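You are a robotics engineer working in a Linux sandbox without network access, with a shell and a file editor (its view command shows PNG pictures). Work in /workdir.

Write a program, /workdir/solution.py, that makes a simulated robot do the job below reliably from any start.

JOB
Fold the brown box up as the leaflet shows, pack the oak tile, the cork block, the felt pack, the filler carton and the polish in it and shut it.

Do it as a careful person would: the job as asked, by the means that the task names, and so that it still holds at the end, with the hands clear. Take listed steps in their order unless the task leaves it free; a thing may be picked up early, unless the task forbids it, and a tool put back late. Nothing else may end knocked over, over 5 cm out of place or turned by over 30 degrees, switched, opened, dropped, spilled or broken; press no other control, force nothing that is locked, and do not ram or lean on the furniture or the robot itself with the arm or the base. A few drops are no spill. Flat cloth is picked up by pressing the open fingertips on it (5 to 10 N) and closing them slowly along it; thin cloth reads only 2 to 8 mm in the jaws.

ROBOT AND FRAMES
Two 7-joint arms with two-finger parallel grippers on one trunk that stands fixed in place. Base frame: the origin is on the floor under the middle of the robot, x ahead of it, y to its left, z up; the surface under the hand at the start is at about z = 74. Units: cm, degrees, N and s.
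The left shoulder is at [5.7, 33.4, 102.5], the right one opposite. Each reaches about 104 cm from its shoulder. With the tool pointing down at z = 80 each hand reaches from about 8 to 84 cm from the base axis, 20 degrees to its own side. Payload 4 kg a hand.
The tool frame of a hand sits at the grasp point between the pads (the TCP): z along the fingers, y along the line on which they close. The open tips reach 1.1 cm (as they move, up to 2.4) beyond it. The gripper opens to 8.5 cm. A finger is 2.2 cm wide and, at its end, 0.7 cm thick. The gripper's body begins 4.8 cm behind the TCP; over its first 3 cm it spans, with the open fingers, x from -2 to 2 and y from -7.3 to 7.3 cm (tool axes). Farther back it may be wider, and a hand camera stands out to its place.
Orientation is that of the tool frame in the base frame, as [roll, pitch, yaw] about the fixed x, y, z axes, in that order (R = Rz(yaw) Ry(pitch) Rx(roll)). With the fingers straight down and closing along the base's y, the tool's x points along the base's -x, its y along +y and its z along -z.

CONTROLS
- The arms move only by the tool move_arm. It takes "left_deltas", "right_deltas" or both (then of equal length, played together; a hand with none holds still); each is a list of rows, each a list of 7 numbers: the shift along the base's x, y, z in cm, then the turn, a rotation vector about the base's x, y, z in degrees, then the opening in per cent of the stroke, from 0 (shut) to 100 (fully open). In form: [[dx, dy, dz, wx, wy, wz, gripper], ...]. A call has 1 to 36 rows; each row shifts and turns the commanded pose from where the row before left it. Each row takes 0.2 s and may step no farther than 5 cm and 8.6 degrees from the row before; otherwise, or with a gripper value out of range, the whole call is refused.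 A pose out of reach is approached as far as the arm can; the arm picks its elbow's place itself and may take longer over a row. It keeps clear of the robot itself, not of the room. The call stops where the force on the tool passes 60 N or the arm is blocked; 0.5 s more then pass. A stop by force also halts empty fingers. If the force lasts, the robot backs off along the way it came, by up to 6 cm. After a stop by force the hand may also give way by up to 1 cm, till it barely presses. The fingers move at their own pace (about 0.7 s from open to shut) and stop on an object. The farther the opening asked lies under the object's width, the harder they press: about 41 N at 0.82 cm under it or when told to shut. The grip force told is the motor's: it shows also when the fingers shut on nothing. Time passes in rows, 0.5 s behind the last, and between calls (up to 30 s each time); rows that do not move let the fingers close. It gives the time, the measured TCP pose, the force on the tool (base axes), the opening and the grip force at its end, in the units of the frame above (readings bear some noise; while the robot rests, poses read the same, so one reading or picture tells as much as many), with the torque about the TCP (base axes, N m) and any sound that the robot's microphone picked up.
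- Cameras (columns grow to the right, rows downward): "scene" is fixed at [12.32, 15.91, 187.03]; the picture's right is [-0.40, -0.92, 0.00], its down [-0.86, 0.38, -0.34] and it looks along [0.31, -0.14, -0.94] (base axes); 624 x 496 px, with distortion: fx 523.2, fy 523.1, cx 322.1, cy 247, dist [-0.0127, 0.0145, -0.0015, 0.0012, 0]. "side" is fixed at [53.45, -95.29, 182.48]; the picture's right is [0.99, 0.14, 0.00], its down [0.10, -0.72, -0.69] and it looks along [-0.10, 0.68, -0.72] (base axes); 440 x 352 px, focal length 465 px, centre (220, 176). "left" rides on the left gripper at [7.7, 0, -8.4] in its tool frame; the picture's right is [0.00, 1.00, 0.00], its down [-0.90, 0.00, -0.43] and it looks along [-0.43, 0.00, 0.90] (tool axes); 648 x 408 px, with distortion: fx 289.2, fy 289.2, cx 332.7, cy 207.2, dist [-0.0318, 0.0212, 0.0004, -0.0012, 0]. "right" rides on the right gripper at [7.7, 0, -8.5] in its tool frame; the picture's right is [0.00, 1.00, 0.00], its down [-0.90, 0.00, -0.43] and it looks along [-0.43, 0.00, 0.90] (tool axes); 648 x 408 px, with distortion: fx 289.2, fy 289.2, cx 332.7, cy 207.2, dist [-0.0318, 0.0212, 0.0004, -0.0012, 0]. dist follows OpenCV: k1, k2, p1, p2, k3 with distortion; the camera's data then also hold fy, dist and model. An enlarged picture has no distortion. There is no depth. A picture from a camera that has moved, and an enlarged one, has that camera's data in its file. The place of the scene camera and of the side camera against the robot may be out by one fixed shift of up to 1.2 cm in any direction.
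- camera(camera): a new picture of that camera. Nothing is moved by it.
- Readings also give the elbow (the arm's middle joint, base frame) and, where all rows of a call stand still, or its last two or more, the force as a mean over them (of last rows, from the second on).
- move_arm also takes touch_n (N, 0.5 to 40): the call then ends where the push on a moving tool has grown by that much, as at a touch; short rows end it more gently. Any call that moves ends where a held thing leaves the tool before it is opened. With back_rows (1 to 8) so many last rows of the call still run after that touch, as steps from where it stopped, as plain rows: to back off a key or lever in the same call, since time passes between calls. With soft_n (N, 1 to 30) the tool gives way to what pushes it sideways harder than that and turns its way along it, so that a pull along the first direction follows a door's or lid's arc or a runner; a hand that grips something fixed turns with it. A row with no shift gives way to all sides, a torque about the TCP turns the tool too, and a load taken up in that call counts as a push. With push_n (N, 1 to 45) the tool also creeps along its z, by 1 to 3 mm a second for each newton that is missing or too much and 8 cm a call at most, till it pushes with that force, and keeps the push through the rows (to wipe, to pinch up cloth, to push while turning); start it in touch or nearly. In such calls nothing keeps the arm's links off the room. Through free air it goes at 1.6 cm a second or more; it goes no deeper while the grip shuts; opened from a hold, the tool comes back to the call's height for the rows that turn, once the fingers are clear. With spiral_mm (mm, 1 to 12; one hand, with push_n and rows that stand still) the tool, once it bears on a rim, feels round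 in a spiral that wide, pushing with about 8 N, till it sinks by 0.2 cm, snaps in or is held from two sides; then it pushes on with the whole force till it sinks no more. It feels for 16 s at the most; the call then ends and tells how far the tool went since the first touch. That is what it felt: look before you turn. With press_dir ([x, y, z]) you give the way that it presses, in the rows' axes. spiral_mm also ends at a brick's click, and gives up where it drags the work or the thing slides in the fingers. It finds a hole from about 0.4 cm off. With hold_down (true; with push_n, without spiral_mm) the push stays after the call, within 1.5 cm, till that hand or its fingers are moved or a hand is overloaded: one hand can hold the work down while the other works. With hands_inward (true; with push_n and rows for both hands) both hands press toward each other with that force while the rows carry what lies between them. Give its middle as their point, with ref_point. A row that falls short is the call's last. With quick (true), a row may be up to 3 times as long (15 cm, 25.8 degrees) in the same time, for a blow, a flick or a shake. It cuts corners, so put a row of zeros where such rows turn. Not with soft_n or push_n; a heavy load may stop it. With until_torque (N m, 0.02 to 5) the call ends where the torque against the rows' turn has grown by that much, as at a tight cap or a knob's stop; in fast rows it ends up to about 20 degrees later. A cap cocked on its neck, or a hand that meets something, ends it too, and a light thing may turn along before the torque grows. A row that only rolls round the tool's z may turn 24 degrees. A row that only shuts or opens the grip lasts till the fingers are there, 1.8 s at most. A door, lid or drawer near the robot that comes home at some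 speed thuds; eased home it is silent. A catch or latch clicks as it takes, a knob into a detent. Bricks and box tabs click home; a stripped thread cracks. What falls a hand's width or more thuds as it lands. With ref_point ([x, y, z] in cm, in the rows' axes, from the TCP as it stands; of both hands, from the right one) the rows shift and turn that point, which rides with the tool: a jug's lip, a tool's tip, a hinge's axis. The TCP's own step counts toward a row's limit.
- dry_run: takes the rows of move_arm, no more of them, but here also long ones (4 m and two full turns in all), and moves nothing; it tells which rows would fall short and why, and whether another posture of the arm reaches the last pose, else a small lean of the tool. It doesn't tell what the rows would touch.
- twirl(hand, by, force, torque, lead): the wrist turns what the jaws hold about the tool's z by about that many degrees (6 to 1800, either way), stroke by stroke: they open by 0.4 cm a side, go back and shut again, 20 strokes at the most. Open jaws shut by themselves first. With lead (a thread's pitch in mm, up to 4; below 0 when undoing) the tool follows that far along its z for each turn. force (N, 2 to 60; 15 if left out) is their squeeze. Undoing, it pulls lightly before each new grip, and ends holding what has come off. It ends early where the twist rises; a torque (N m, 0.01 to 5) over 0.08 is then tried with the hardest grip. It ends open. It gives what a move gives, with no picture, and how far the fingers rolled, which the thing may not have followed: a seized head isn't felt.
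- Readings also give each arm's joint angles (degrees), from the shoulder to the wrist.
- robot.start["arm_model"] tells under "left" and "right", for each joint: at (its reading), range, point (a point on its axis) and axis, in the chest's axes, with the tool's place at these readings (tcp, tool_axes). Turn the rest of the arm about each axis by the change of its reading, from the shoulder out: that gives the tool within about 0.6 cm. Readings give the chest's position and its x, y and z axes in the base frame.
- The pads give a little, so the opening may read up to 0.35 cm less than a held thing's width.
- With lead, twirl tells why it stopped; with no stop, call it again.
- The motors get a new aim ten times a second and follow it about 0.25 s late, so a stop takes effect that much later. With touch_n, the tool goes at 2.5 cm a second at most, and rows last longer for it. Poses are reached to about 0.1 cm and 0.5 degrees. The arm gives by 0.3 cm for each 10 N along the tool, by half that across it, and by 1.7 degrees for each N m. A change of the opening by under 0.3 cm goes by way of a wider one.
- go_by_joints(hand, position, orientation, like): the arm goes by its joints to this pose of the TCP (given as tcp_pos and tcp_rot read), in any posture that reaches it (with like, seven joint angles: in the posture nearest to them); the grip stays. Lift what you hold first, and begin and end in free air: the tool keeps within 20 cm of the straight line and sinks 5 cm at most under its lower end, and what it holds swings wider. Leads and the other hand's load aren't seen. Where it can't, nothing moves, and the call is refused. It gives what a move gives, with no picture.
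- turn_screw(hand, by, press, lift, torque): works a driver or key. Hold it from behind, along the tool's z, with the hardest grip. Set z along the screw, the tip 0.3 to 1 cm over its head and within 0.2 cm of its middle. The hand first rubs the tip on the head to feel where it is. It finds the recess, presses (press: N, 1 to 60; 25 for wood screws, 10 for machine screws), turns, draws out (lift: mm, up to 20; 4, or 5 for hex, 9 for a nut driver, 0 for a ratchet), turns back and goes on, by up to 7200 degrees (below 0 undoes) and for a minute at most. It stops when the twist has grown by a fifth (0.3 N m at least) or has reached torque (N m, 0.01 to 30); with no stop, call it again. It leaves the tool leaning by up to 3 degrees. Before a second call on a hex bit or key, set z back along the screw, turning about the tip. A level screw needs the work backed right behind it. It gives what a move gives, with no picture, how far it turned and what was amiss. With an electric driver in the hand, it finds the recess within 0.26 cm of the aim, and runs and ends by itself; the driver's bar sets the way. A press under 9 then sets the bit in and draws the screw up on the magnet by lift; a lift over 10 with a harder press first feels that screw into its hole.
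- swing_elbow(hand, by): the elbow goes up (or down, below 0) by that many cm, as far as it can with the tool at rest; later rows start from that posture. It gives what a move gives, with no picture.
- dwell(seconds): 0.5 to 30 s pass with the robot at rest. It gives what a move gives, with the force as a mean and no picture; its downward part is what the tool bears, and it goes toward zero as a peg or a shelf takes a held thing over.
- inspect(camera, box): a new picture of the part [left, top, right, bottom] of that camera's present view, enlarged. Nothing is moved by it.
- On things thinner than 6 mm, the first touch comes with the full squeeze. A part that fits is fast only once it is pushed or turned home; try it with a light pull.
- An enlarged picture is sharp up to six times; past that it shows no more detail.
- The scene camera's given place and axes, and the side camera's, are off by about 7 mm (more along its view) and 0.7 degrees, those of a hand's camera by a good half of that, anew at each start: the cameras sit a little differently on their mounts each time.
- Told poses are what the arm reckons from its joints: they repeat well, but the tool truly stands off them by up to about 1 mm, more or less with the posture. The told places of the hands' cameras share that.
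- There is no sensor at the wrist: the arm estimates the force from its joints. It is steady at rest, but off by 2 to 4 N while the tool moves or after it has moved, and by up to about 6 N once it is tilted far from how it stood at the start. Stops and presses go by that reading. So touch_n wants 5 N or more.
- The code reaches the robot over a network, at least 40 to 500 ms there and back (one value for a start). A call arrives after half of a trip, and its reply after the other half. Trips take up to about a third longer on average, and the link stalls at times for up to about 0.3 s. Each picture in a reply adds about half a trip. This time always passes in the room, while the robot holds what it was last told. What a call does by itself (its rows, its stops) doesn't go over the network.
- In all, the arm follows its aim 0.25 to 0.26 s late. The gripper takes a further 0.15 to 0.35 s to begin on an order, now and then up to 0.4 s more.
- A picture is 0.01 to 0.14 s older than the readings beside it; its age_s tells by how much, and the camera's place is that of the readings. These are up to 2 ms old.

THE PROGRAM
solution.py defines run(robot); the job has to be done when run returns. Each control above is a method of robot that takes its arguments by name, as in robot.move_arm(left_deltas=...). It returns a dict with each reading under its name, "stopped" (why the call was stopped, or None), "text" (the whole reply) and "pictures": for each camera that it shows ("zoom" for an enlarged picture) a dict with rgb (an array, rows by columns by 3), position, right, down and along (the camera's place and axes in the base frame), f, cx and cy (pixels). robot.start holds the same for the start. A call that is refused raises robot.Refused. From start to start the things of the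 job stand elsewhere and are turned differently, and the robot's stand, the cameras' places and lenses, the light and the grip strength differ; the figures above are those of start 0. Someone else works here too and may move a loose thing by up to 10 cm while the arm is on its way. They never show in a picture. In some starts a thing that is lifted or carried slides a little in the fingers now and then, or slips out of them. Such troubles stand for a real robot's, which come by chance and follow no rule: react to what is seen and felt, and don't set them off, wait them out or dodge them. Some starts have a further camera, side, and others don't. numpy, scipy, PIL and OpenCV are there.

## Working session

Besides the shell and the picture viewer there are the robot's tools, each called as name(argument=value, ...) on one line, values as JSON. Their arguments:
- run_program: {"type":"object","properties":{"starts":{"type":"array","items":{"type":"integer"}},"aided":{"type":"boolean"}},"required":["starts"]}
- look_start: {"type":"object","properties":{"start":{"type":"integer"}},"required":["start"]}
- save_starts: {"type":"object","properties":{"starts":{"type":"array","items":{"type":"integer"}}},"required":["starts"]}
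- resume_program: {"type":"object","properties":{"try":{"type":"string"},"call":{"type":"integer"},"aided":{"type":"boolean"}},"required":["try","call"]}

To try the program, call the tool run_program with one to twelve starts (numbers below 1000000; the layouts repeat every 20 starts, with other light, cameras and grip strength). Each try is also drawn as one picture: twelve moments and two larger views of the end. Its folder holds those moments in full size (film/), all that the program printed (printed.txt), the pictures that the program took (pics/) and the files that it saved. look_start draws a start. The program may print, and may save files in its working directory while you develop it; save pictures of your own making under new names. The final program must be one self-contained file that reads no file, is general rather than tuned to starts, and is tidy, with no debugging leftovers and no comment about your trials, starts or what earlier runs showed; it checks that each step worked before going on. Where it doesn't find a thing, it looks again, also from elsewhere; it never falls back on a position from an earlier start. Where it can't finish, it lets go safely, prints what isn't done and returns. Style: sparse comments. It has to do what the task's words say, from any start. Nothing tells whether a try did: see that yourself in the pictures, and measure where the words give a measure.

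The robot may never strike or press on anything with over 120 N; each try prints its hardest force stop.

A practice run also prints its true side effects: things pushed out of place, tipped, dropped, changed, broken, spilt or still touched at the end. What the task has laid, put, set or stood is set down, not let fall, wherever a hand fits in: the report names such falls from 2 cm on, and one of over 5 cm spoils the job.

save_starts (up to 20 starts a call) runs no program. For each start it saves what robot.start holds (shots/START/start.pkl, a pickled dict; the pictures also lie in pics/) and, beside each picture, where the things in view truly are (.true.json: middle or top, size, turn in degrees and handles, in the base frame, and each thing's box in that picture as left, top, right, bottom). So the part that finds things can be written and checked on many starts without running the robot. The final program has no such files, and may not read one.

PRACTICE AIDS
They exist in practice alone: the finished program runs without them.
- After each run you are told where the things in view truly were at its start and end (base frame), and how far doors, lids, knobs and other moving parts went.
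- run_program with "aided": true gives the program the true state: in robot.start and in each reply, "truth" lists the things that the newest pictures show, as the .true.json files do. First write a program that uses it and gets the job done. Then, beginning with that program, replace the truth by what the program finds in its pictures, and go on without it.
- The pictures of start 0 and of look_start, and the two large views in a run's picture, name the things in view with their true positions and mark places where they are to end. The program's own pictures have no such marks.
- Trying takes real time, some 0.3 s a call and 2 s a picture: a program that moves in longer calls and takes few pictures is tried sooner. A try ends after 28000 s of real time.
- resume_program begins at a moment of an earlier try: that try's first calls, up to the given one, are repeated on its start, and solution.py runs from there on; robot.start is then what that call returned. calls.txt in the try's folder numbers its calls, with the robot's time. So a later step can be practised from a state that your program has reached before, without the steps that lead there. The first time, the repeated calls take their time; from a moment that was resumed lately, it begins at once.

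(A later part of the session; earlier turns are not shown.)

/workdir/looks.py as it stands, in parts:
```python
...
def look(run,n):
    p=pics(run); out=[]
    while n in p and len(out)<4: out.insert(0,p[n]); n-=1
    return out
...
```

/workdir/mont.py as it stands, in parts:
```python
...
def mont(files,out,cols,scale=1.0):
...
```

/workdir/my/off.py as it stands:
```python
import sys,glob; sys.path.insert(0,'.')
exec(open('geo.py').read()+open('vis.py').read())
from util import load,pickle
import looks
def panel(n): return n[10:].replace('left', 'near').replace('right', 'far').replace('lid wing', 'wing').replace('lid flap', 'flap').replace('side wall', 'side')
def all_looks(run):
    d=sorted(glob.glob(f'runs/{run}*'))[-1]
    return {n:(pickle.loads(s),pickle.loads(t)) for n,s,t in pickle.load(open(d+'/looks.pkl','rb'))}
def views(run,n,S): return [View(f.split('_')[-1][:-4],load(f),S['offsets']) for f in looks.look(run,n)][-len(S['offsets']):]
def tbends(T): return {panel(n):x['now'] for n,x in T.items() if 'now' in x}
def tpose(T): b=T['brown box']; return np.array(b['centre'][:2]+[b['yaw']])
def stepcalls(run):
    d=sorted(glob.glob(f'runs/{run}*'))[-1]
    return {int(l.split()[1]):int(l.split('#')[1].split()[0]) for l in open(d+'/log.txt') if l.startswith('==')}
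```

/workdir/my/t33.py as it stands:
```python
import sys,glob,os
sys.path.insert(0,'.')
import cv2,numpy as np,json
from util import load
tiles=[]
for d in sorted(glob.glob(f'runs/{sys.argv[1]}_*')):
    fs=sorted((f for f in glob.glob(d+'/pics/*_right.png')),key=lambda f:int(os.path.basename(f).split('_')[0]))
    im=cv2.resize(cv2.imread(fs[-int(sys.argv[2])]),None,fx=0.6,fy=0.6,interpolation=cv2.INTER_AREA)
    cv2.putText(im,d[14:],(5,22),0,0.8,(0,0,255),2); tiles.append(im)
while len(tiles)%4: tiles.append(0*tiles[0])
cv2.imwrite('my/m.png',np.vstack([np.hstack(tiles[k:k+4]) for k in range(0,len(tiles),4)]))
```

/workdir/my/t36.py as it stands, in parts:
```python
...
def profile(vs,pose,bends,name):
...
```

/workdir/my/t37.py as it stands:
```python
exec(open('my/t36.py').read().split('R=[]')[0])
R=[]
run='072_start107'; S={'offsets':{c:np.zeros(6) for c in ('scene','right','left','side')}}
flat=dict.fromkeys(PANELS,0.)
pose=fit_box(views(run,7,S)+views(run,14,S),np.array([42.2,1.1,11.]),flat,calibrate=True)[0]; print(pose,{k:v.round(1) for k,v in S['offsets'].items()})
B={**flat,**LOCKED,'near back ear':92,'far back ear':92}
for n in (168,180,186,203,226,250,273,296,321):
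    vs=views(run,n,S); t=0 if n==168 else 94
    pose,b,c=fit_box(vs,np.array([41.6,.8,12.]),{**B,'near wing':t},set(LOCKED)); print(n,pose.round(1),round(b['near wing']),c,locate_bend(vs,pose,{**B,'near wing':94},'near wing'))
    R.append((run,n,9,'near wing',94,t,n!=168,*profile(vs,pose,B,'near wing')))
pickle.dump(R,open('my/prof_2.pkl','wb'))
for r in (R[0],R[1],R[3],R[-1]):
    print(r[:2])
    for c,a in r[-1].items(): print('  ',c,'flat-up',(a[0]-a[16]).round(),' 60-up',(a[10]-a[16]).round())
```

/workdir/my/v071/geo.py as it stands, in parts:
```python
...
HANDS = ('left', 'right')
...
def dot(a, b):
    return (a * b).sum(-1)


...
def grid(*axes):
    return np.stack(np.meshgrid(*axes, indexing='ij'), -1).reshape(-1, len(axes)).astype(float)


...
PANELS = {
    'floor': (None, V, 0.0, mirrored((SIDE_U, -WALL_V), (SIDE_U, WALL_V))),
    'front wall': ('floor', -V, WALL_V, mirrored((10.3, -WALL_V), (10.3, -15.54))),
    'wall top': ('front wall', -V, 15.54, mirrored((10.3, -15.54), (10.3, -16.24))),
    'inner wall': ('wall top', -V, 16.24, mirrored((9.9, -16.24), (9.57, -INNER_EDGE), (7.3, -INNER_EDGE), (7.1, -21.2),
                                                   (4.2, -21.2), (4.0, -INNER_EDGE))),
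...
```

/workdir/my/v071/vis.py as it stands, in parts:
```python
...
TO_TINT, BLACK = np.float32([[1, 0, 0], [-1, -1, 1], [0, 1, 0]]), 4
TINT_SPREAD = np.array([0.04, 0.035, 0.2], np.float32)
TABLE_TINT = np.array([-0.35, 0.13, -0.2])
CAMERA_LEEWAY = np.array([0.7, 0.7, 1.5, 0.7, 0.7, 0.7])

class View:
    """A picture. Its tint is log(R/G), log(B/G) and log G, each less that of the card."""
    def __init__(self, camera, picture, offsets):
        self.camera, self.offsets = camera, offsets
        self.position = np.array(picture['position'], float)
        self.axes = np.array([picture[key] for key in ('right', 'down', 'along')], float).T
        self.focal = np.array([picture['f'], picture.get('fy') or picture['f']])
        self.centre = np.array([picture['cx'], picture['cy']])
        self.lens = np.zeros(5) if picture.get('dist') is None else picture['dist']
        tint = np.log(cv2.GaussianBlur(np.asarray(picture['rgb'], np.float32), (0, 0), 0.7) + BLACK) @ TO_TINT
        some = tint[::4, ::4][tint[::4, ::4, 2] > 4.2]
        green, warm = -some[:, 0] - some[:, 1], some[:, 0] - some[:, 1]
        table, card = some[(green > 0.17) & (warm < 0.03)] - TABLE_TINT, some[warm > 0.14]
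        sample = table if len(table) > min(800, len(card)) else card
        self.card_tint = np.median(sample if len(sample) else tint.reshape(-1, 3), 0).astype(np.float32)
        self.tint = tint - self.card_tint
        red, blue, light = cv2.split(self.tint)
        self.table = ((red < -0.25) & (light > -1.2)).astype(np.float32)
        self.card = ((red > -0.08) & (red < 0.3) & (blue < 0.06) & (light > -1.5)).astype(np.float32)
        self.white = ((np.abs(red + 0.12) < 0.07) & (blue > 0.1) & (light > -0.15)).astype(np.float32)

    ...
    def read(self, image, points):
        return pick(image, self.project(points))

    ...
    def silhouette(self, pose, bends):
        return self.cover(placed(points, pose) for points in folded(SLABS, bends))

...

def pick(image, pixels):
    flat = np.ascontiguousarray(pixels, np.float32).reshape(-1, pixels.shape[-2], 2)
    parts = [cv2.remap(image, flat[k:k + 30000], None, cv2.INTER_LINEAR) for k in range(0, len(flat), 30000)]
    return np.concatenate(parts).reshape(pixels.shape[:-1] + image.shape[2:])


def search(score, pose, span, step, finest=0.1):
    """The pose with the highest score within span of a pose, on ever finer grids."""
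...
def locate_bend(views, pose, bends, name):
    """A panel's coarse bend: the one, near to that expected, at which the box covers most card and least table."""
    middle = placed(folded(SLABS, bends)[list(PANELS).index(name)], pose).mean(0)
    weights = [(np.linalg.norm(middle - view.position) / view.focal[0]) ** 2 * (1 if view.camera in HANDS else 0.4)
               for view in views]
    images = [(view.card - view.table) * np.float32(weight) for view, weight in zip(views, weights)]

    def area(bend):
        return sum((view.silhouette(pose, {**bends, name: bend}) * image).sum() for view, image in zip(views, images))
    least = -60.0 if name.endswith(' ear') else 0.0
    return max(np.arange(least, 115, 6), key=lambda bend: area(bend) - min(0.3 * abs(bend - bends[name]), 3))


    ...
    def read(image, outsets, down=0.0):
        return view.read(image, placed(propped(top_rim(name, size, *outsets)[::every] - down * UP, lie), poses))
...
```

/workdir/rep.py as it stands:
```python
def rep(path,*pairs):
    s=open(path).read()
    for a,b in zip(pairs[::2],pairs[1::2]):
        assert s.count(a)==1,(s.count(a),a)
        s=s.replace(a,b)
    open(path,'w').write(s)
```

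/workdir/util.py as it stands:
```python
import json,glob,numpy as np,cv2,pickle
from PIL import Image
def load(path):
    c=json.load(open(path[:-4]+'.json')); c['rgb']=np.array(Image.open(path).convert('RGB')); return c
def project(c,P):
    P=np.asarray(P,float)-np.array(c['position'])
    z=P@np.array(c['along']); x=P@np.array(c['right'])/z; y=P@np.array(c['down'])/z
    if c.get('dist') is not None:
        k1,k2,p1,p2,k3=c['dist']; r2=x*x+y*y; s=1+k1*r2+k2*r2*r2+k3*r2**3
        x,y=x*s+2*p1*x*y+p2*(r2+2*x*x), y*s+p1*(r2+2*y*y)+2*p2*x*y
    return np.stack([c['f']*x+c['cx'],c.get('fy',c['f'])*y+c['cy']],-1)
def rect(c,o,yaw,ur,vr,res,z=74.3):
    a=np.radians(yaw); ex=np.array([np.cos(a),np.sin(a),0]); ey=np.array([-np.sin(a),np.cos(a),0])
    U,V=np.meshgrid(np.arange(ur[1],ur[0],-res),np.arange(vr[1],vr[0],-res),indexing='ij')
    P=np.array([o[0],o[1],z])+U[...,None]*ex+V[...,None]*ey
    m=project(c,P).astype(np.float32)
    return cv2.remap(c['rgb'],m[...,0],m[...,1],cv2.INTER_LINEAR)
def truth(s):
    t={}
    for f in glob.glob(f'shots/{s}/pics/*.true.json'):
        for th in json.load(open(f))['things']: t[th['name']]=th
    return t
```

save_starts(starts=[3040,3041,3042,3043,3044,3045,3046,3047,3048,3049,3050,3051,3052,3053,3054,3055,3056,3057,3058,3059])

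```text
shots/3040: start.pkl, pics/000_scene.true.json, pics/000_right.true.json, pics/000_left.true.json, pics/000_side.true.json
shots/3041: start.pkl, pics/000_scene.true.json, pics/000_right.true.json, pics/000_left.true.json, pics/000_side.true.json
shots/3042: start.pkl, pics/000_scene.true.json, pics/000_right.true.json, pics/000_left.true.json, pics/000_side.true.json
shots/3043: start.pkl, pics/000_scene.true.json, pics/000_right.true.json, pics/000_left.true.json, pics/000_side.true.json
shots/3044: start.pkl, pics/000_scene.true.json, pics/000_right.true.json, pics/000_left.true.json, pics/000_side.true.json
shots/3045: start.pkl, pics/000_scene.true.json, pics/000_right.true.json, pics/000_left.true.json, pics/000_side.true.json
shots/3046: start.pkl, pics/000_scene.true.json, pics/000_right.true.json, pics/000_left.true.json, pics/000_side.true.json
shots/3047: start.pkl, pics/000_scene.true.json, pics/000_right.true.json, pics/000_left.true.json, pics/000_side.true.json
shots/3048: start.pkl, pics/000_scene.true.json, pics/000_right.true.json, pics/000_left.true.json, pics/000_side.true.json
shots/3049: start.pkl, pics/000_scene.true.json, pics/000_right.true.json, pics/000_left.true.json, pics/000_side.true.json
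shots/3050: start.pkl, pics/000_scene.true.json, pics/000_right.true.json, pics/000_left.true.json, pics/000_side.true.json
shots/3051: start.pkl, pics/000_scene.true.json, pics/000_right.true.json, pics/000_left.true.json, pics/000_side.true.json
shots/3052: start.pkl, pics/000_scene.true.json, pics/000_right.true.json, pics/000_left.true.json, pics/000_side.true.json
shots/3053: start.pkl, pics/000_scene.true.json, pics/000_right.true.json, pics/000_left.true.json, pics/000_side.true.json
shots/3054: start.pkl, pics/000_scene.true.json, pics/000_right.true.json, pics/000_left.true.json, pics/000_side.true.json
shots/3055: start.pkl, pics/000_scene.true.json, pics/000_right.true.json, pics/000_left.true.json, pics/000_side.true.json
shots/3056: start.pkl, pics/000_scene.true.json, pics/000_right.true.json, pics/000_left.true.json, pics/000_side.true.json
shots/3057: start.pkl, pics/000_scene.true.json, pics/000_right.true.json, pics/000_left.true.json, pics/000_side.true.json
shots/3058: start.pkl, pics/000_scene.true.json, pics/000_right.true.json, pics/000_left.true.json, pics/000_side.true.json
shots/3059: start.pkl, pics/000_scene.true.json, pics/000_right.true.json, pics/000_left.true.json, pics/000_side.true.json
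```

save_starts(starts=[3060,3061,3062,3063,3064,3065,3066,3067,3068,3069,3070,3071,3072,3073,3074,3075,3076,3077,3078,3079])

```text
shots/3060: start.pkl, pics/000_scene.true.json, pics/000_right.true.json, pics/000_left.true.json, pics/000_side.true.json
shots/3061: start.pkl, pics/000_scene.true.json, pics/000_right.true.json, pics/000_left.true.json, pics/000_side.true.json
shots/3062: start.pkl, pics/000_scene.true.json, pics/000_right.true.json, pics/000_left.true.json, pics/000_side.true.json
shots/3063: start.pkl, pics/000_scene.true.json, pics/000_right.true.json, pics/000_left.true.json, pics/000_side.true.json
shots/3064: start.pkl, pics/000_scene.true.json, pics/000_right.true.json, pics/000_left.true.json, pics/000_side.true.json
shots/3065: start.pkl, pics/000_scene.true.json, pics/000_right.true.json, pics/000_left.true.json, pics/000_side.true.json
shots/3066: start.pkl, pics/000_scene.true.json, pics/000_right.true.json, pics/000_left.true.json, pics/000_side.true.json
shots/3067: start.pkl, pics/000_scene.true.json, pics/000_right.true.json, pics/000_left.true.json, pics/000_side.true.json
shots/3068: start.pkl, pics/000_scene.true.json, pics/000_right.true.json, pics/000_left.true.json, pics/000_side.true.json
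shots/3069: start.pkl, pics/000_scene.true.json, pics/000_right.true.json, pics/000_left.true.json, pics/000_side.true.json
shots/3070: start.pkl, pics/000_scene.true.json, pics/000_right.true.json, pics/000_left.true.json, pics/000_side.true.json
shots/3071: start.pkl, pics/000_scene.true.json, pics/000_right.true.json, pics/000_left.true.json, pics/000_side.true.json
shots/3072: start.pkl, pics/000_scene.true.json, pics/000_right.true.json, pics/000_left.true.json, pics/000_side.true.json
shots/3073: start.pkl, pics/000_scene.true.json, pics/000_right.true.json, pics/000_left.true.json, pics/000_side.true.json
shots/3074: start.pkl, pics/000_scene.true.json, pics/000_right.true.json, pics/000_left.true.json, pics/000_side.true.json
shots/3075: start.pkl, pics/000_scene.true.json, pics/000_right.true.json, pics/000_left.true.json, pics/000_side.true.json
shots/3076: start.pkl, pics/000_scene.true.json, pics/000_right.true.json, pics/000_left.true.json, pics/000_side.true.json
shots/3077: start.pkl, pics/000_scene.true.json, pics/000_right.true.json, pics/000_left.true.json, pics/000_side.true.json
shots/3078: start.pkl, pics/000_scene.true.json, pics/000_right.true.json, pics/000_left.true.json, pics/000_side.true.json
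shots/3079: start.pkl, pics/000_scene.true.json, pics/000_right.true.json, pics/000_left.true.json, pics/000_side.true.json
```

```bash
cd /workdir && cat > my/t40.py <<'E'
# true card tint (by geometry) against View.card_tint in all start pictures
exec(open('my/off.py').read())
import os,re
from util import truth
flat=dict.fromkeys(PANELS,0.); R=[]
items=[(f'shots/{s}/pics',tpose(truth(s)),s) for s in os.listdir('shots') if 'brown box' in truth(s)]
items.append(('runs/072_start107/pics',np.array([42.2,1.1,11.]),'107'))
for d,pose,s in items:
    for f in glob.glob(d+'/000_*.png'):
        c=f.split('_')[-1][:-4]; v=View(c,load(f),{c:np.zeros(6)}); t=v.tint+v.card_tint
        m=v.silhouette(pose,flat); inner=t[cv2.erode(m,np.ones((9,9)))>0]; ring=t[(cv2.dilate(m,np.ones((61,61)))-cv2.dilate(m,np.ones((15,15))))>0]
        inner,ring=inner[inner[:,2]>4.2],ring[ring[:,2]>4.2]
        if len(inner)<1500: continue
        w=inner[:,0]-inner[:,1]; card=np.median(inner[w>np.percentile(w,90)-.08],0)
        tb=np.median(ring[ring[:,0]<np.percentile(ring[:,0],15)+.05],0)
        R.append((s,c,card,tb,v.card_tint))
pickle.dump(R,open('my/tints.pkl','wb'))
C,T,E=(np.array([r[k] for r in R]) for k in(2,3,4)); P=[0,1,5,50,95,99,100]
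np.set_printoptions(precision=2,suppress=True,linewidth=150)
print(len(R)); print('card',np.percentile(C,P,axis=0).T); print('table-card',np.percentile(T-C,P,axis=0).T)
print('table warm',np.percentile(T[:,0]-T[:,1],P),'green',np.percentile(-T[:,0]-T[:,1],P)); print('card warm',np.percentile(C[:,0]-C[:,1],P),'green',np.percentile(-C[:,0]-C[:,1],P))
print('err',np.percentile(E-C,P,axis=0).T)
for r in R:
    if np.abs(r[4]-r[2])[:2].max()>.06: print(*r)
E
python3 my/t40.py
```

```text
484
card [[-0.    0.02  0.05  0.1   0.14  0.18  0.29]
 [-0.3  -0.26 -0.24 -0.19 -0.15 -0.12 -0.08]
 [ 4.83  4.87  4.95  5.12  5.27  5.32  5.36]]
table-card [[-0.37 -0.37 -0.36 -0.35 -0.34 -0.33 -0.32]
 [ 0.11  0.12  0.12  0.13  0.14  0.14  0.15]
 [-0.27 -0.23 -0.21 -0.18 -0.15 -0.14 -0.08]]
table warm [-0.4  -0.32 -0.29 -0.19 -0.1  -0.05  0.1 ] green [0.22 0.26 0.27 0.32 0.36 0.38 0.4 ]
card warm [0.08 0.16 0.2  0.29 0.38 0.43 0.59] green [-0.    0.04  0.06  0.09  0.13  0.14  0.17]
err [[-0.12 -0.01 -0.01 -0.    0.01  0.02  0.1 ]
 [-0.02 -0.02 -0.01 -0.    0.01  0.01  0.19]
 [-0.34 -0.11 -0.07 -0.01  0.03  0.05  0.06]]
3018 side [ 0.1  -0.19  4.93] [-0.25 -0.05  4.76] [ 0.19 -0.17  4.59]
3075 left [ 0.29 -0.3   4.93] [-0.06 -0.17  4.75] [ 0.19 -0.21  4.76]
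107 scene [ 0.23 -0.29  5.08] [-0.11 -0.15  4.89] [ 0.11 -0.1   5.06]
```

```bash
cd /workdir && cat > my/e75.py <<'E'
from rep import rep
rep('vis.py','''TABLE_TINT = np.array([-0.35, 0.13, -0.2])
''','''TABLE_TINT, GREY_TINT = np.array([-0.35, 0.13, -0.2]), np.array([-0.15, 0.22, 0.0])
CASTS = grid(np.linspace(-0.25, 0.25, 35), np.linspace(-0.06, 0.06, 9)) @ [[1, -1, 0], [1, 1, 0]]
PLAIN_CARD = np.array([0.1, -0.19, 5.1])
''')
rep('vis.py','''        some = tint[::4, ::4][tint[::4, ::4, 2] > 4.2]
        green, warm = -some[:, 0] - some[:, 1], some[:, 0] - some[:, 1]
        table, card = some[(green > 0.17) & (warm < 0.03)] - TABLE_TINT, some[warm > 0.14]
        sample = table if len(table) > min(800, len(card)) else card
        self.card_tint = np.median(sample if len(sample) else tint.reshape(-1, 3), 0).astype(np.float32)
''','''        self.card_tint = np.float32(tint_of_card(tint[::4, ::4][tint[::4, ::4, 2] > 4.2]))
''')
rep('vis.py','''def pick(image, pixels):''','''def tint_of_card(tints):
    """The card's tint in a picture, by the colour cast under which table, card and grey together explain its tints best."""
    tree = cKDTree(tints[:, :2])
    counts = [tree.query_ball_point((PLAIN_CARD + CASTS + own)[:, :2], 0.035, return_length=True)
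              for own in (TABLE_TINT, 0, GREY_TINT)]
    guess = PLAIN_CARD + CASTS[np.argmax([1, 1, 0.5] @ np.sqrt(counts) * (1 - 3 * dot(CASTS, CASTS)))]
    table, card = (some[np.abs(some - guess)[:, :2].max(1) < 0.07] for some in (tints - TABLE_TINT, tints))
    sample = table if len(table) > min(800, len(card)) else card
    return np.median(sample, 0) if len(sample) else guess


def pick(image, pixels):''')
E
PYTHONPATH=. python3 my/e75.py && python3 my/t40.py | tail -8
cat > my/t41.py <<'E'
# white balance in run pictures: new against old, against the run's median, and under added casts
exec(open('my/off.py').read())
import time,random,os
def tints(rgb): t=np.log(cv2.GaussianBlur(np.asarray(rgb, np.float32), (0, 0), 0.7) + BLACK)[::4,::4] @ TO_TINT; return t[t[...,2]>4.2]
def old(some):
    green, warm = -some[:, 0] - some[:, 1], some[:, 0] - some[:, 1]
    table, card = some[(green > 0.17) & (warm < 0.03)] - TABLE_TINT, some[warm > 0.14]
    return np.median(table if len(table) > min(800, len(card)) else card,0)
np.set_printoptions(precision=2,suppress=True,linewidth=150)
random.seed(0); D=[];X=[];O=[];N=[]; t0=time.time()
for d in sorted(glob.glob('runs/0[67][0-9]_*'))[int(sys.argv[1])::2]:
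    for c in('scene','left','right','side'):
        fs=glob.glob(f'{d}/pics/*_{c}.png'); fs=fs if c in HANDS else fs[::5]
        if len(fs)<5: continue
        A=[];B=[]
        for f in fs:
            rgb=cv2.imread(f)[...,::-1]; s=tints(rgb); A.append(tint_of_card(s)); B.append(old(s))
            w=random.choice([-.02,.1,.5,.65])-(A[-1][0]-A[-1][1]); g=np.exp([w/2,0,-w/2])
            X.append((tint_of_card(tints(np.clip(rgb*g,0,255)))-A[-1]-[w/2,-w/2,0],f,w))
        m=np.median(A,0); D+=list(np.array(A)-B); N+=[(a-m,f) for a,f in zip(A,fs)]; O+=[(b-m,f) for b,f in zip(B,fs)]
print(len(D),time.time()-t0); print('new-old',np.percentile(D,[0,1,5,50,95,99,100],axis=0).T)
for tag,L in(('old',O),('new',N),('cast',X)):
    bad=[x for x in L if np.abs(x[0][:2]).max()>.05 or abs(x[0][2])>.4]; print(tag,len(bad)); [print('  ',*x) for x in bad[:5]]
E
python3 my/t41.py 0 > my/o0.txt & python3 my/t41.py 1; wait; cat my/o0.txt
```

```text
table-card [[-0.37 -0.37 -0.36 -0.35 -0.34 -0.33 -0.32]
 [ 0.11  0.12  0.12  0.13  0.14  0.14  0.15]
 [-0.27 -0.23 -0.21 -0.18 -0.15 -0.14 -0.08]]
table warm [-0.4  -0.32 -0.29 -0.19 -0.1  -0.05  0.1 ] green [0.22 0.26 0.27 0.32 0.36 0.38 0.4 ]
card warm [0.08 0.16 0.2  0.29 0.38 0.43 0.59] green [-0.    0.04  0.06  0.09  0.13  0.14  0.17]
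err [[-0.02 -0.01 -0.01 -0.    0.01  0.02  0.02]
 [-0.02 -0.02 -0.01 -0.    0.01  0.01  0.02]
 [-0.13 -0.08 -0.07 -0.01  0.03  0.05  0.07]]
3001 85.09427046775818
new-old [[-0.02 -0.   -0.   -0.    0.    0.    0.01]
 [-0.01 -0.   -0.    0.    0.    0.    0.01]
 [-0.11 -0.01 -0.    0.    0.01  0.02  0.06]]
old 0
new 0
cast 1
   [-0.17  0.25  0.15] runs/064_start85/pics/154_side.png 0.421704216003418
3151 90.08675599098206
new-old [[-0.04 -0.   -0.   -0.    0.    0.    0.15]
 [-0.2  -0.   -0.    0.    0.    0.    0.02]
 [-0.08 -0.01 -0.    0.    0.01  0.02  0.43]]
old 10
   [-0.   -0.02 -0.41] runs/071_start95/pics/113_left.png
   [-0.14  0.19  0.02] runs/072_start107/pics/210_scene.png
   [-0.14  0.18  0.06] runs/072_start107/pics/000_scene.png
   [-0.14  0.19  0.01] runs/072_start107/pics/021_scene.png
   [-0.14  0.18  0.04] runs/072_start107/pics/005_scene.png
new 1
   [-0.   -0.02 -0.42] runs/071_start95/pics/113_left.png
cast 5
   [-0.14  0.21  0.04] runs/063_start76/pics/392_side.png 0.23590471267700197
   [-0.14  0.21  0.08] runs/063_start76/pics/078_side.png 0.23485280990600588
   [-0.14  0.21  0.04] runs/063_start76/pics/125_side.png 0.23404123306274416
   [-0.14  0.21 -0.01] runs/063_start76/pics/095_side.png 0.38637439727783207
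   [-0.14  0.21  0.02] runs/063_start76/pics/272_side.png 0.3839372825622559
```

```bash
cd /workdir && sed -i 's/\[1, 1, 0.5\] @ np.sqrt(counts)/[1.5, 1, 1] @ np.sqrt(counts)/' vis.py && sed -i 's/fs=fs if c in HANDS else fs\[::5\]/fs=fs if c in HANDS else fs[::2]/' my/t41.py && (python3 my/t41.py 0 > my/o0.txt & python3 my/t41.py 1; wait; cat my/o0.txt) | grep -v "^ \[\|new-old"; python3 my/t40.py | tail -3; python3 -c "
from mont import mont
mont(['runs/071_start95/pics/113_left.png','shots/3075/pics/000_left.png','shots/3018/pics/000_side.png'],'my/m.png',3,.7)"
```

```text
3702 116.47492051124573
old 0
new 0
cast 2
   [ 0.17 -0.23  0.1 ] runs/071_start92/pics/134_left.png -0.25075367
   [ 0.35 -0.13  0.2 ] runs/071_start94/pics/132_left.png -0.32512286
3872 122.43679594993591
old 22
   [-0.   -0.02 -0.41] runs/071_start95/pics/113_left.png
   [-0.14  0.19  0.02] runs/072_start107/pics/210_scene.png
   [-0.14  0.19  0.03] runs/072_start107/pics/128_scene.png
   [-0.14  0.19 -0.01] runs/072_start107/pics/063_scene.png
   [-0.14  0.18  0.04] runs/072_start107/pics/013_scene.png
new 1
   [-0.   -0.02 -0.42] runs/071_start95/pics/113_left.png
cast 0
err [[-0.02 -0.01 -0.01 -0.    0.01  0.02  0.02]
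 [-0.02 -0.02 -0.01 -0.    0.01  0.01  0.02]
 [-0.13 -0.08 -0.07 -0.01  0.03  0.05  0.07]]
```

View /workdir/my/m.png

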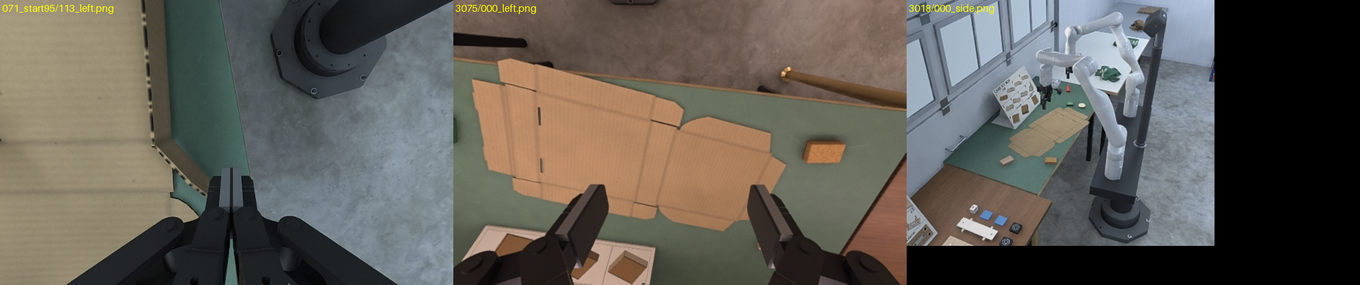

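```bash
cd /workdir && python3 my/t37.py | grep -v "^(.*168" | cut -c1-150 && python3 - <<'E'
s=open('my/t38.py').read()
a=s.index("V={"); b=s.index("E={k")
s=s[:a]+"""V={'now':([1,-1,0,0,0,0,0],)*2,
 'g.3':([1,-1,0,0,-.3,-.3,0],)*2,
 'g.5':([1,-1,0,0,-.5,-.5,0],)*2,
 'm.5':([1,-1,0,0,0,-.5,0],)*2,
 'all.1':([1,-1]+[-.1]*5,)*2,
 'all.2':([1,-1]+[-.2]*5,)*2,
 'all.3':([1,-1]+[-.3]*5,)*2}
"""+s[b:]
open('my/t38.py','w').write(s)
E
python3 my/t38.py
```

```text
[42.18373806  1.080895   11.40783201] {'scene': array([ 0.2,  0.5, -0.5,  0.1, -0.1,  0.7]), 'right': array([-0.2,  0.5,  0.3, -0.3, -0.1, -0.2]), 'le
168 [41.8  0.9 11.2] 0 389 0.0
180 [41.8  0.9 11.2] 94 371 96.0
186 [41.8  0.9 11.2] 94 407 96.0
203 [41.8  0.9 11.4] 94 423 96.0
226 [41.7  0.9 11.3] 94 359 96.0
250 [41.7  0.9 11.7] 94 469 96.0
273 [41.6  0.9 11.5] 94 345 96.0
296 [41.6  0.9 11.8] 94 354 24.0
321 [41.6  0.8 11.9] 94 384 96.0
   scene flat-up [16.  0.  0.  0.  1.  6. 49.]  60-up [10.  0.  0.  0.  0.  2. 19.]
   right flat-up [53.  0.  2.  1.  1.  4.  0.]  60-up [1. 0. 0. 0. 0. 0. 0.]
   left flat-up [ -0.  -2.  -8. -20.  -0.  -0.  -0.]  60-up [ 0. -0.  4. 13.  0.  0.  0.]
   side flat-up [47.  0.  0.  0.  0.  0.  1.]  60-up [17.  0.  0.  0.  0.  0.  0.]
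('072_start107', 180)
   scene flat-up [ 0.  5.  1.  1.  2. 15. 47.]  60-up [ 0.  3.  0.  0.  1.  3. 22.]
   right flat-up [12. 13.  0.  0.  0. 40.  0.]  60-up [1. 2. 0. 0. 0. 2. 0.]
   left flat-up [ -5.   0.  -5. -19.  -0.  -0.  -0.]  60-up [-0.  0.  4. 12.  0. -0. -0.]
   side flat-up [10.  3.  0.  1.  2. 31.  0.]  60-up [6. 3. 0. 1. 1. 7. 0.]
('072_start107', 203)
   scene flat-up [ 0.  0.  0.  0.  1. 23. 47.]  60-up [ 0.  0.  0.  0.  0. 10. 22.]
   right flat-up [10. 11.  4.  1.  1. 38.  0.]  60-up [1. 1. 0. 0. 0. 2. 0.]
   left flat-up [ -4.  -0.  -5. -22.  -0.  -0.  -0.]  60-up [-0. -0.  5. 12.  0. -0.  0.]
   side flat-up [10.  5.  0.  0.  2. 30.  0.]  60-up [6. 5. 0. 0. 1. 6. 0.]
('072_start107', 321)
   scene flat-up [ 0.  0.  1.  1.  7. 39. 22.]  60-up [ 0.  0.  0.  0.  3. 15. 12.]
   right flat-up [ -5.   0.  -5. -13.  -0.  -0.   0.]  60-up [-2.  0.  6. 12. -0. -0.  0.]
   left flat-up [10. 10.  4.  1.  1. 37.  1.]  60-up [0. 0. 0. 0. 0. 1. 0.]
   side flat-up [ 9.  4.  0.  0.  1. 34.  0.]  60-up [6. 4. 0. 0. 1. 8. 0.]
                                          now          g.3          g.5          m.5        all.1        all.2        all.3
(1, 'near side', False)       51    0/  117.1    0/  113.9    0/  111.8    0/  112.8    0/  110.4    0/  103.7    0/   97.0
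(1, 'near side', True)        51    0/    0.9    0/    9.1    0/   13.5    0/    2.7    0/    4.1    0/    9.6    0/   17.9
(2, 'far side', False)        51    0/  116.1    0/  117.6    0/  118.6    0/  118.3    0/  123.7    0/  131.2    0/  131.1
(2, 'far side', True)         51    0/    8.2    0/    9.2    0/    9.9    0/    9.5    0/   11.8    0/   16.2    0/   21.4
(3, 'far front ear', False)   51    0/    0.5    0/    0.1    1/   -0.2    1/   -0.2    0/    0.1    1/   -0.3    1/   -0.6
(3, 'far front ear', True)    51    0/    3.0    0/    3.0    0/    3.0    0/    3.0    0/    3.0    0/    3.0    0/    3.0
(4, 'near front ear', False)  51    3/   -0.4    4/   -4.4    5/   -6.5    4/   -1.3    4/   -2.5    6/   -4.7    6/   -6.5
(4, 'near front ear', True)   51    4/   -4.2    4/   -4.0    4/   -3.8    4/   -3.8    4/   -3.8    4/   -3.4    4/   -3.0
(5, 'far back ear', False)    51    1/   -1.0    1/   -1.4    1/   -1.7    1/   -1.7    1/   -1.6    1/   -2.1    2/   -2.7
(5, 'far back ear', True)     51    0/    2.9    0/    3.0    0/    3.0    0/    3.0    0/    3.0    0/    3.0    0/    3.0
(6, 'near back ear', False)   51    4/   -0.4    5/   -1.0    5/   -1.6    5/   -1.2    5/   -0.9    5/   -1.6    5/   -2.4
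(6, 'near back ear', True)    51    0/    3.0    0/    3.0    0/    3.0    0/    3.0    0/    3.0    0/    3.0    0/    3.0
(7, 'front wall', False)      54    2/  -27.0    2/  -24.9    2/  -23.6    2/  -24.4    2/  -17.5    2/   -8.0    0/    2.9
(7, 'front wall', True)       50    0/   13.5    0/   13.5    0/   13.5    0/   13.5    0/   15.4    0/   17.3    0/   19.9
(7, 'wall top', False)        54    3/  -22.8    3/  -23.2    3/  -23.6    3/  -23.5    3/  -22.8    3/  -27.5    3/  -36.6
(7, 'wall top', True)         41    2/   -6.9    2/   -6.4    2/   -6.1    2/   -6.5    1/   -2.0    0/    3.5    0/    4.6
(8, 'front wall', False)      56    0/   46.7    0/   45.7    0/   44.6    0/   45.7    0/   46.7    0/   31.8    0/   15.1
(8, 'front wall', True)       54    0/    1.9    0/    3.3    0/    4.3    0/    3.3    0/    2.8    0/    3.8    0/    4.8
(9, 'near wing', False)       40    0/   50.3    0/   47.0    0/   41.9    0/   46.3    0/   48.4    0/   44.5    0/   39.3
(9, 'near wing', True)        47    1/   -0.2    0/    2.3    0/    2.5    0/    2.1    0/    3.8    0/    6.1    0/    8.2
(10, 'far wing', False)       39    0/   50.0    0/   48.2    0/   47.0    0/   47.2    0/   49.0    0/   45.9    0/   42.7
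(10, 'far wing', True)        39    0/    2.7    0/    3.2    0/    3.4    0/    3.3    0/    4.8    0/    6.9    0/    9.7
(11, 'flap', False)           39    0/    6.0    0/    6.1    0/    6.2    0/    6.1    0/    9.6    0/   13.1    0/   16.7
(11, 'flap', True)            39    0/   15.7    0/   16.2    0/   16.6    0/   16.1    0/   13.2    0/    9.1    0/    4.9
(12, 'back wall', False)      39    0/   51.9    0/   74.9    0/   90.2    0/   61.9    0/   74.2    0/   96.4    0/  118.7
(12, 'back wall', True)       39    0/  209.4    0/  207.0    0/  204.8    0/  204.9    0/  202.2    0/  195.0    0/  187.9
(19, 'lid', False)            32    0/  172.9    0/  174.5    0/  175.5    0/  173.9    0/  187.9    0/  201.9    0/  215.9
(19, 'lid', True)             31    0/   20.4    0/   20.9    0/   21.2    0/   21.1    0/   23.4    0/   24.9    0/   26.5
```

```bash
cd /workdir && python3 - <<'E'
s=open('my/t38.py').read()
a=s.index("V={"); b=s.index("E={k")
s=s[:a]+"""V={'now':([1,-1,0,0,0,0,0],)*2,
 'less.15':([.85,-1.15]+[-.15]*5,)*2}
"""+s[b:]
open('my/t38.py','w').write(s)
E
python3 my/t38.py | grep -v "ear', False\|back wall\|lid"
cat > my/t42.py <<'E'
exec(open('my/t36.py').read().split('R=[]')[0])
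import re
for d in sorted(glob.glob('runs/070_*')):
    run=d[5:]; L=all_looks(run); ls=open(d+'/log.txt').read().split('\n')
    for i,l in enumerate(ls):
        if 'LIFT' in l:
            n0=int(re.search(r'#(\d+)',ls[i-1])[1]); n=min(k for k in L if k>n0); S,T=L[n]; tb=tbends(T)
            bs,P=profile(views(run,n,S),S['pose'],{**S['bends'],'front wall':15},'front wall'); out=[]
            for w in([1,-1,0,0,0,0,0],[.85,-1.15]+[-.15]*5):
                sc=sum(a@np.array(w)*(1 if c in HANDS else .4) for c,a in P.items())-np.minimum(.3*abs(bs-15),3); out+=[bs[sc.argmax()],round(sc[bs>=15].max()-sc[bs<15].max(),1)]
            print(run,n,round(tb['front wall']),round(tb['wall top']),*out)
E
python3 my/t42.py
```

```text
                                          now      less.15
(1, 'near side', False)       51    0/  117.1    0/   88.8
(1, 'near side', True)        51    0/    0.9    0/    8.2
(2, 'far side', False)        51    0/  116.1    0/  119.0
(2, 'far side', True)         51    0/    8.2    0/   16.8
(3, 'far front ear', True)    51    0/    3.0    0/    3.0
(4, 'near front ear', True)   51    4/   -4.2    1/   -0.4
(5, 'far back ear', True)     51    0/    2.9    0/    3.0
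(6, 'near back ear', True)    51    0/    3.0    0/    3.0
(7, 'front wall', False)      54    2/  -27.0    2/  -14.0
(7, 'front wall', True)       50    0/   13.5    0/   16.6
(7, 'wall top', False)        54    3/  -22.8    3/  -26.0
(7, 'wall top', True)         41    2/   -6.9    0/    2.8
(8, 'front wall', False)      56    0/   46.7    0/   30.2
(8, 'front wall', True)       54    0/    1.9    0/    4.7
(9, 'near wing', False)       40    0/   50.3    0/   38.6
(9, 'near wing', True)        47    1/   -0.2    0/    4.7
(10, 'far wing', False)       39    0/   50.0    0/   40.2
(10, 'far wing', True)        39    0/    2.7    0/    6.0
(11, 'flap', False)           39    0/    6.0    0/   12.3
(11, 'flap', True)            39    0/   15.7    0/   11.8
070_start2000 117 16 24 36.0 126.8 36.0 149.2
070_start2004 126 0 6 0.0 -37.9 0.0 -40.1
070_start2004 146 19 26 36.0 34.8 36.0 35.0
070_start2005 117 18 16 36.0 118.7 36.0 141.8
070_start2006 117 20 17 36.0 108.0 36.0 122.4
070_start2010 118 20 16 36.0 111.5 36.0 126.8
070_start2013 119 14 28 36.0 109.0 36.0 126.1
070_start2015 122 1 0 0.0 -70.6 0.0 -64.7
070_start2015 143 19 16 36.0 135.6 36.0 158.7
070_start2016 130 0 4 0.0 -54.2 0.0 -64.2
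070_start2016 152 20 22 36.0 128.7 36.0 145.9
```

```bash
cd /workdir && for r in 071_start93 072_start101 072_start102 072_start103 071_start99; do echo -n "$r: "; grep -n camera runs/$r/calls.txt | awk '{print $1,$2}' | awk -F'[: ]' '{if($2!=p+1 && p) printf "%s(%d) ",p,t; p=$2;t=$3} END{print p}'; done; python3 my/t33.py 072 3
```

```text
071_start93: 9(19) 15(46) 29(73) 34(80) 49(107) 54(119) 63(140) 69(155) 78(175) 84(186) 93(206) 99(215) 108(235) 113(241) 121(252) 131(272) 136(281) 160(320) 166(327) 173(337) 194(367) 200(377) 212(403) 217(409) 229(437) 236(454) 247(472) 254(482) 266(511) 271(522) 282(544) 291(556) 297(568) 306(582) 315(594) 320(607) 328(616) 333(622) 342(634) 351(645) 356(655) 364(664) 370(672) 379(685) 388(696) 393(705) 402(719) 411(730) 416(743) 440
072_start101: 7(18) 13(46) 27(75) 32(84) 47(112) 52(126) 61(147) 66(161) 75(183) 81(194) 90(216) 95(225) 104(246) 110(256) 118(270) 126(279) 131(285) 139(298) 149(319) 155(331) 174(360) 179(369) 191(398) 196(405) 208(434) 215(447) 226(466) 233(477) 245(506) 253(523) 262(534) 268(544) 273(561) 284(589) 293(600) 299(612) 308(628) 317(640) 323(655) 331(664) 336(671) 346(687) 355(700) 360(708) 369(723) 378(735) 383(743) 394(765) 403(777) 412(798) 436
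072_start102: 8(19) 14(47) 28(74) 33(82) 47(108) 52(119) 61(139) 67(154) 76(173) 82(182) 91(202) 96(209) 105(228) 111(236) 119(249) 129(268) 135(278) 154(306) 159(315) 171(342) 177(351) 189(378) 194(386) 205(404) 213(416) 225(443) 231(453) 240(463) 245(469) 251(488) 260(509) 269(520) 275(531) 284(546) 293(557) 299(569) 309(584) 318(596) 324(605) 333(618) 342(630) 350(641) 361(661) 370(673) 379(693) 403
072_start103: 7(12) 13(38) 27(63) 32(70) 47(95) 52(107) 61(125) 68(138) 77(157) 84(171) 93(189) 98(197) 107(215) 114(227) 122(238) 132(257) 138(268) 164(303) 171(318) 183(344) 189(353) 201(378) 207(389) 218(406) 224(416) 236(443) 243(457) 253(473) 262(484) 268(497) 277(511) 286(521) 292(534) 302(547) 311(558) 317(568) 328(581) 333(588) 338(600) 343(612) 352(632) 361(643) 367(652) 376(664) 385(675) 393(694) 418
071_start99: 6(9) 11(32) 25(56) 30(63) 45(88) 51(102) 60(120) 66(131) 77(145) 82(153) 91(171) 96(176) 105(194) 110(200) 119(218) 125(228) 133(238) 143(257) 149(267) 168(290) 175(302) 187(326) 193(334) 205(358) 211(367) 222(383) 232(398) 244(424) 249(431) 260(450) 269(460) 274(468) 283(481) 292(491) 298(500) 308(514) 317(524) 323(532) 333(546) 342(556) 347(564) 356(576) 365(587) 371(600) 396
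```

View /workdir/my/m.png

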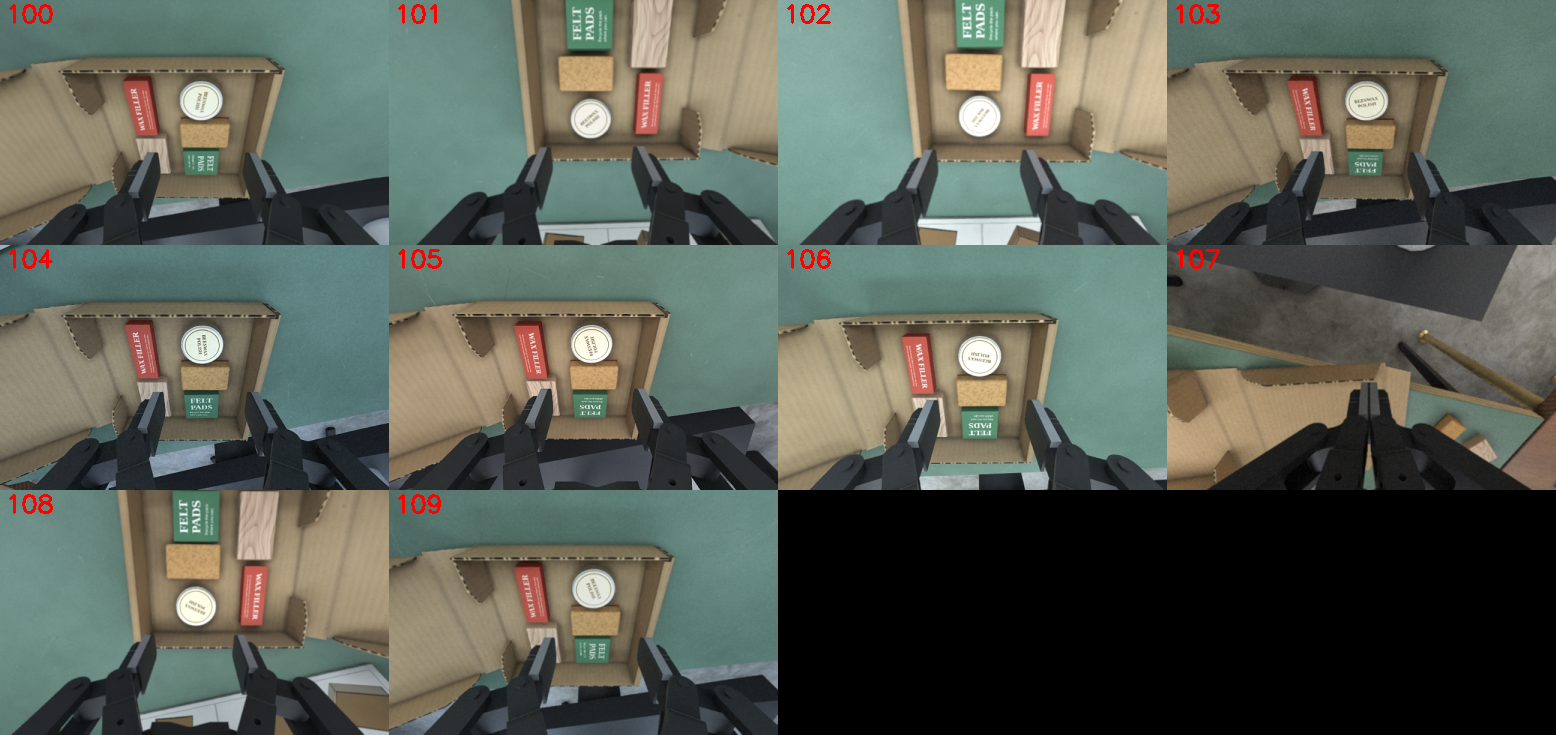

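```bash
cd /workdir && cat > my/e76.py <<'E'
from rep import rep
rep('vis.py','''at which the box covers most card and least table."""
    middle =''','''at which the box covers most card and least else."""
    middle =''')
rep('vis.py','(view.card - view.table) * np.float32(weight)','(view.card - view.table - 0.15) * np.float32(weight)')
E
PYTHONPATH=. python3 my/e76.py; python3 - <<'E'
import looks
from mont import mont
fs=[]
for r,ns,c in(('072_start101',(268,273),'left'),('072_start102',(245,251),'left'),('072_start103',(317,328),'right')):
    for n in ns: fs+=[f for f in looks.look(r,n) if f.endswith(c+'.png') or f.endswith('scene.png')]
mont(fs,'my/m.png',4,.62)
E
sed -n 262,285p runs/072_start101/calls.txt | tr '\n' ';'; echo; sed -n 231,252p runs/072_start102/calls.txt | tr '\n' ';'
```

```text
262 534.5 s camera;263 540.8 s move_arm;264 542.5 s go_by_joints;265 542.8 s camera;266 543.3 s camera;267 543.8 s camera;268 544.2 s camera;269 559.4 s move_arm;270 559.7 s camera;271 560.2 s camera;272 560.7 s camera;273 561.2 s camera;274 572.1 s move_arm;275 574.0 s move_arm;276 576.2 s move_arm;277 577.8 s move_arm;278 583.7 s move_arm;279 585.6 s go_by_joints;280 587.3 s go_by_joints;281 587.6 s camera;282 588.1 s camera;283 588.5 s camera;284 589.0 s camera;285 592.1 s move_arm;
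231 453.5 s camera;232 456.4 s move_arm;233 458.2 s move_arm;234 459.2 s move_arm;235 460.6 s move_arm;236 462.0 s move_arm;237 462.2 s camera;238 462.5 s camera;239 462.8 s camera;240 463.1 s camera;241 468.7 s move_arm;242 468.9 s camera;243 469.2 s camera;244 469.5 s camera;245 469.8 s camera;246 485.1 s move_arm;247 487.6 s go_by_joints;248 487.8 s camera;249 488.2 s camera;250 488.5 s camera;251 488.8 s camera;252 498.9 s move_arm;
```

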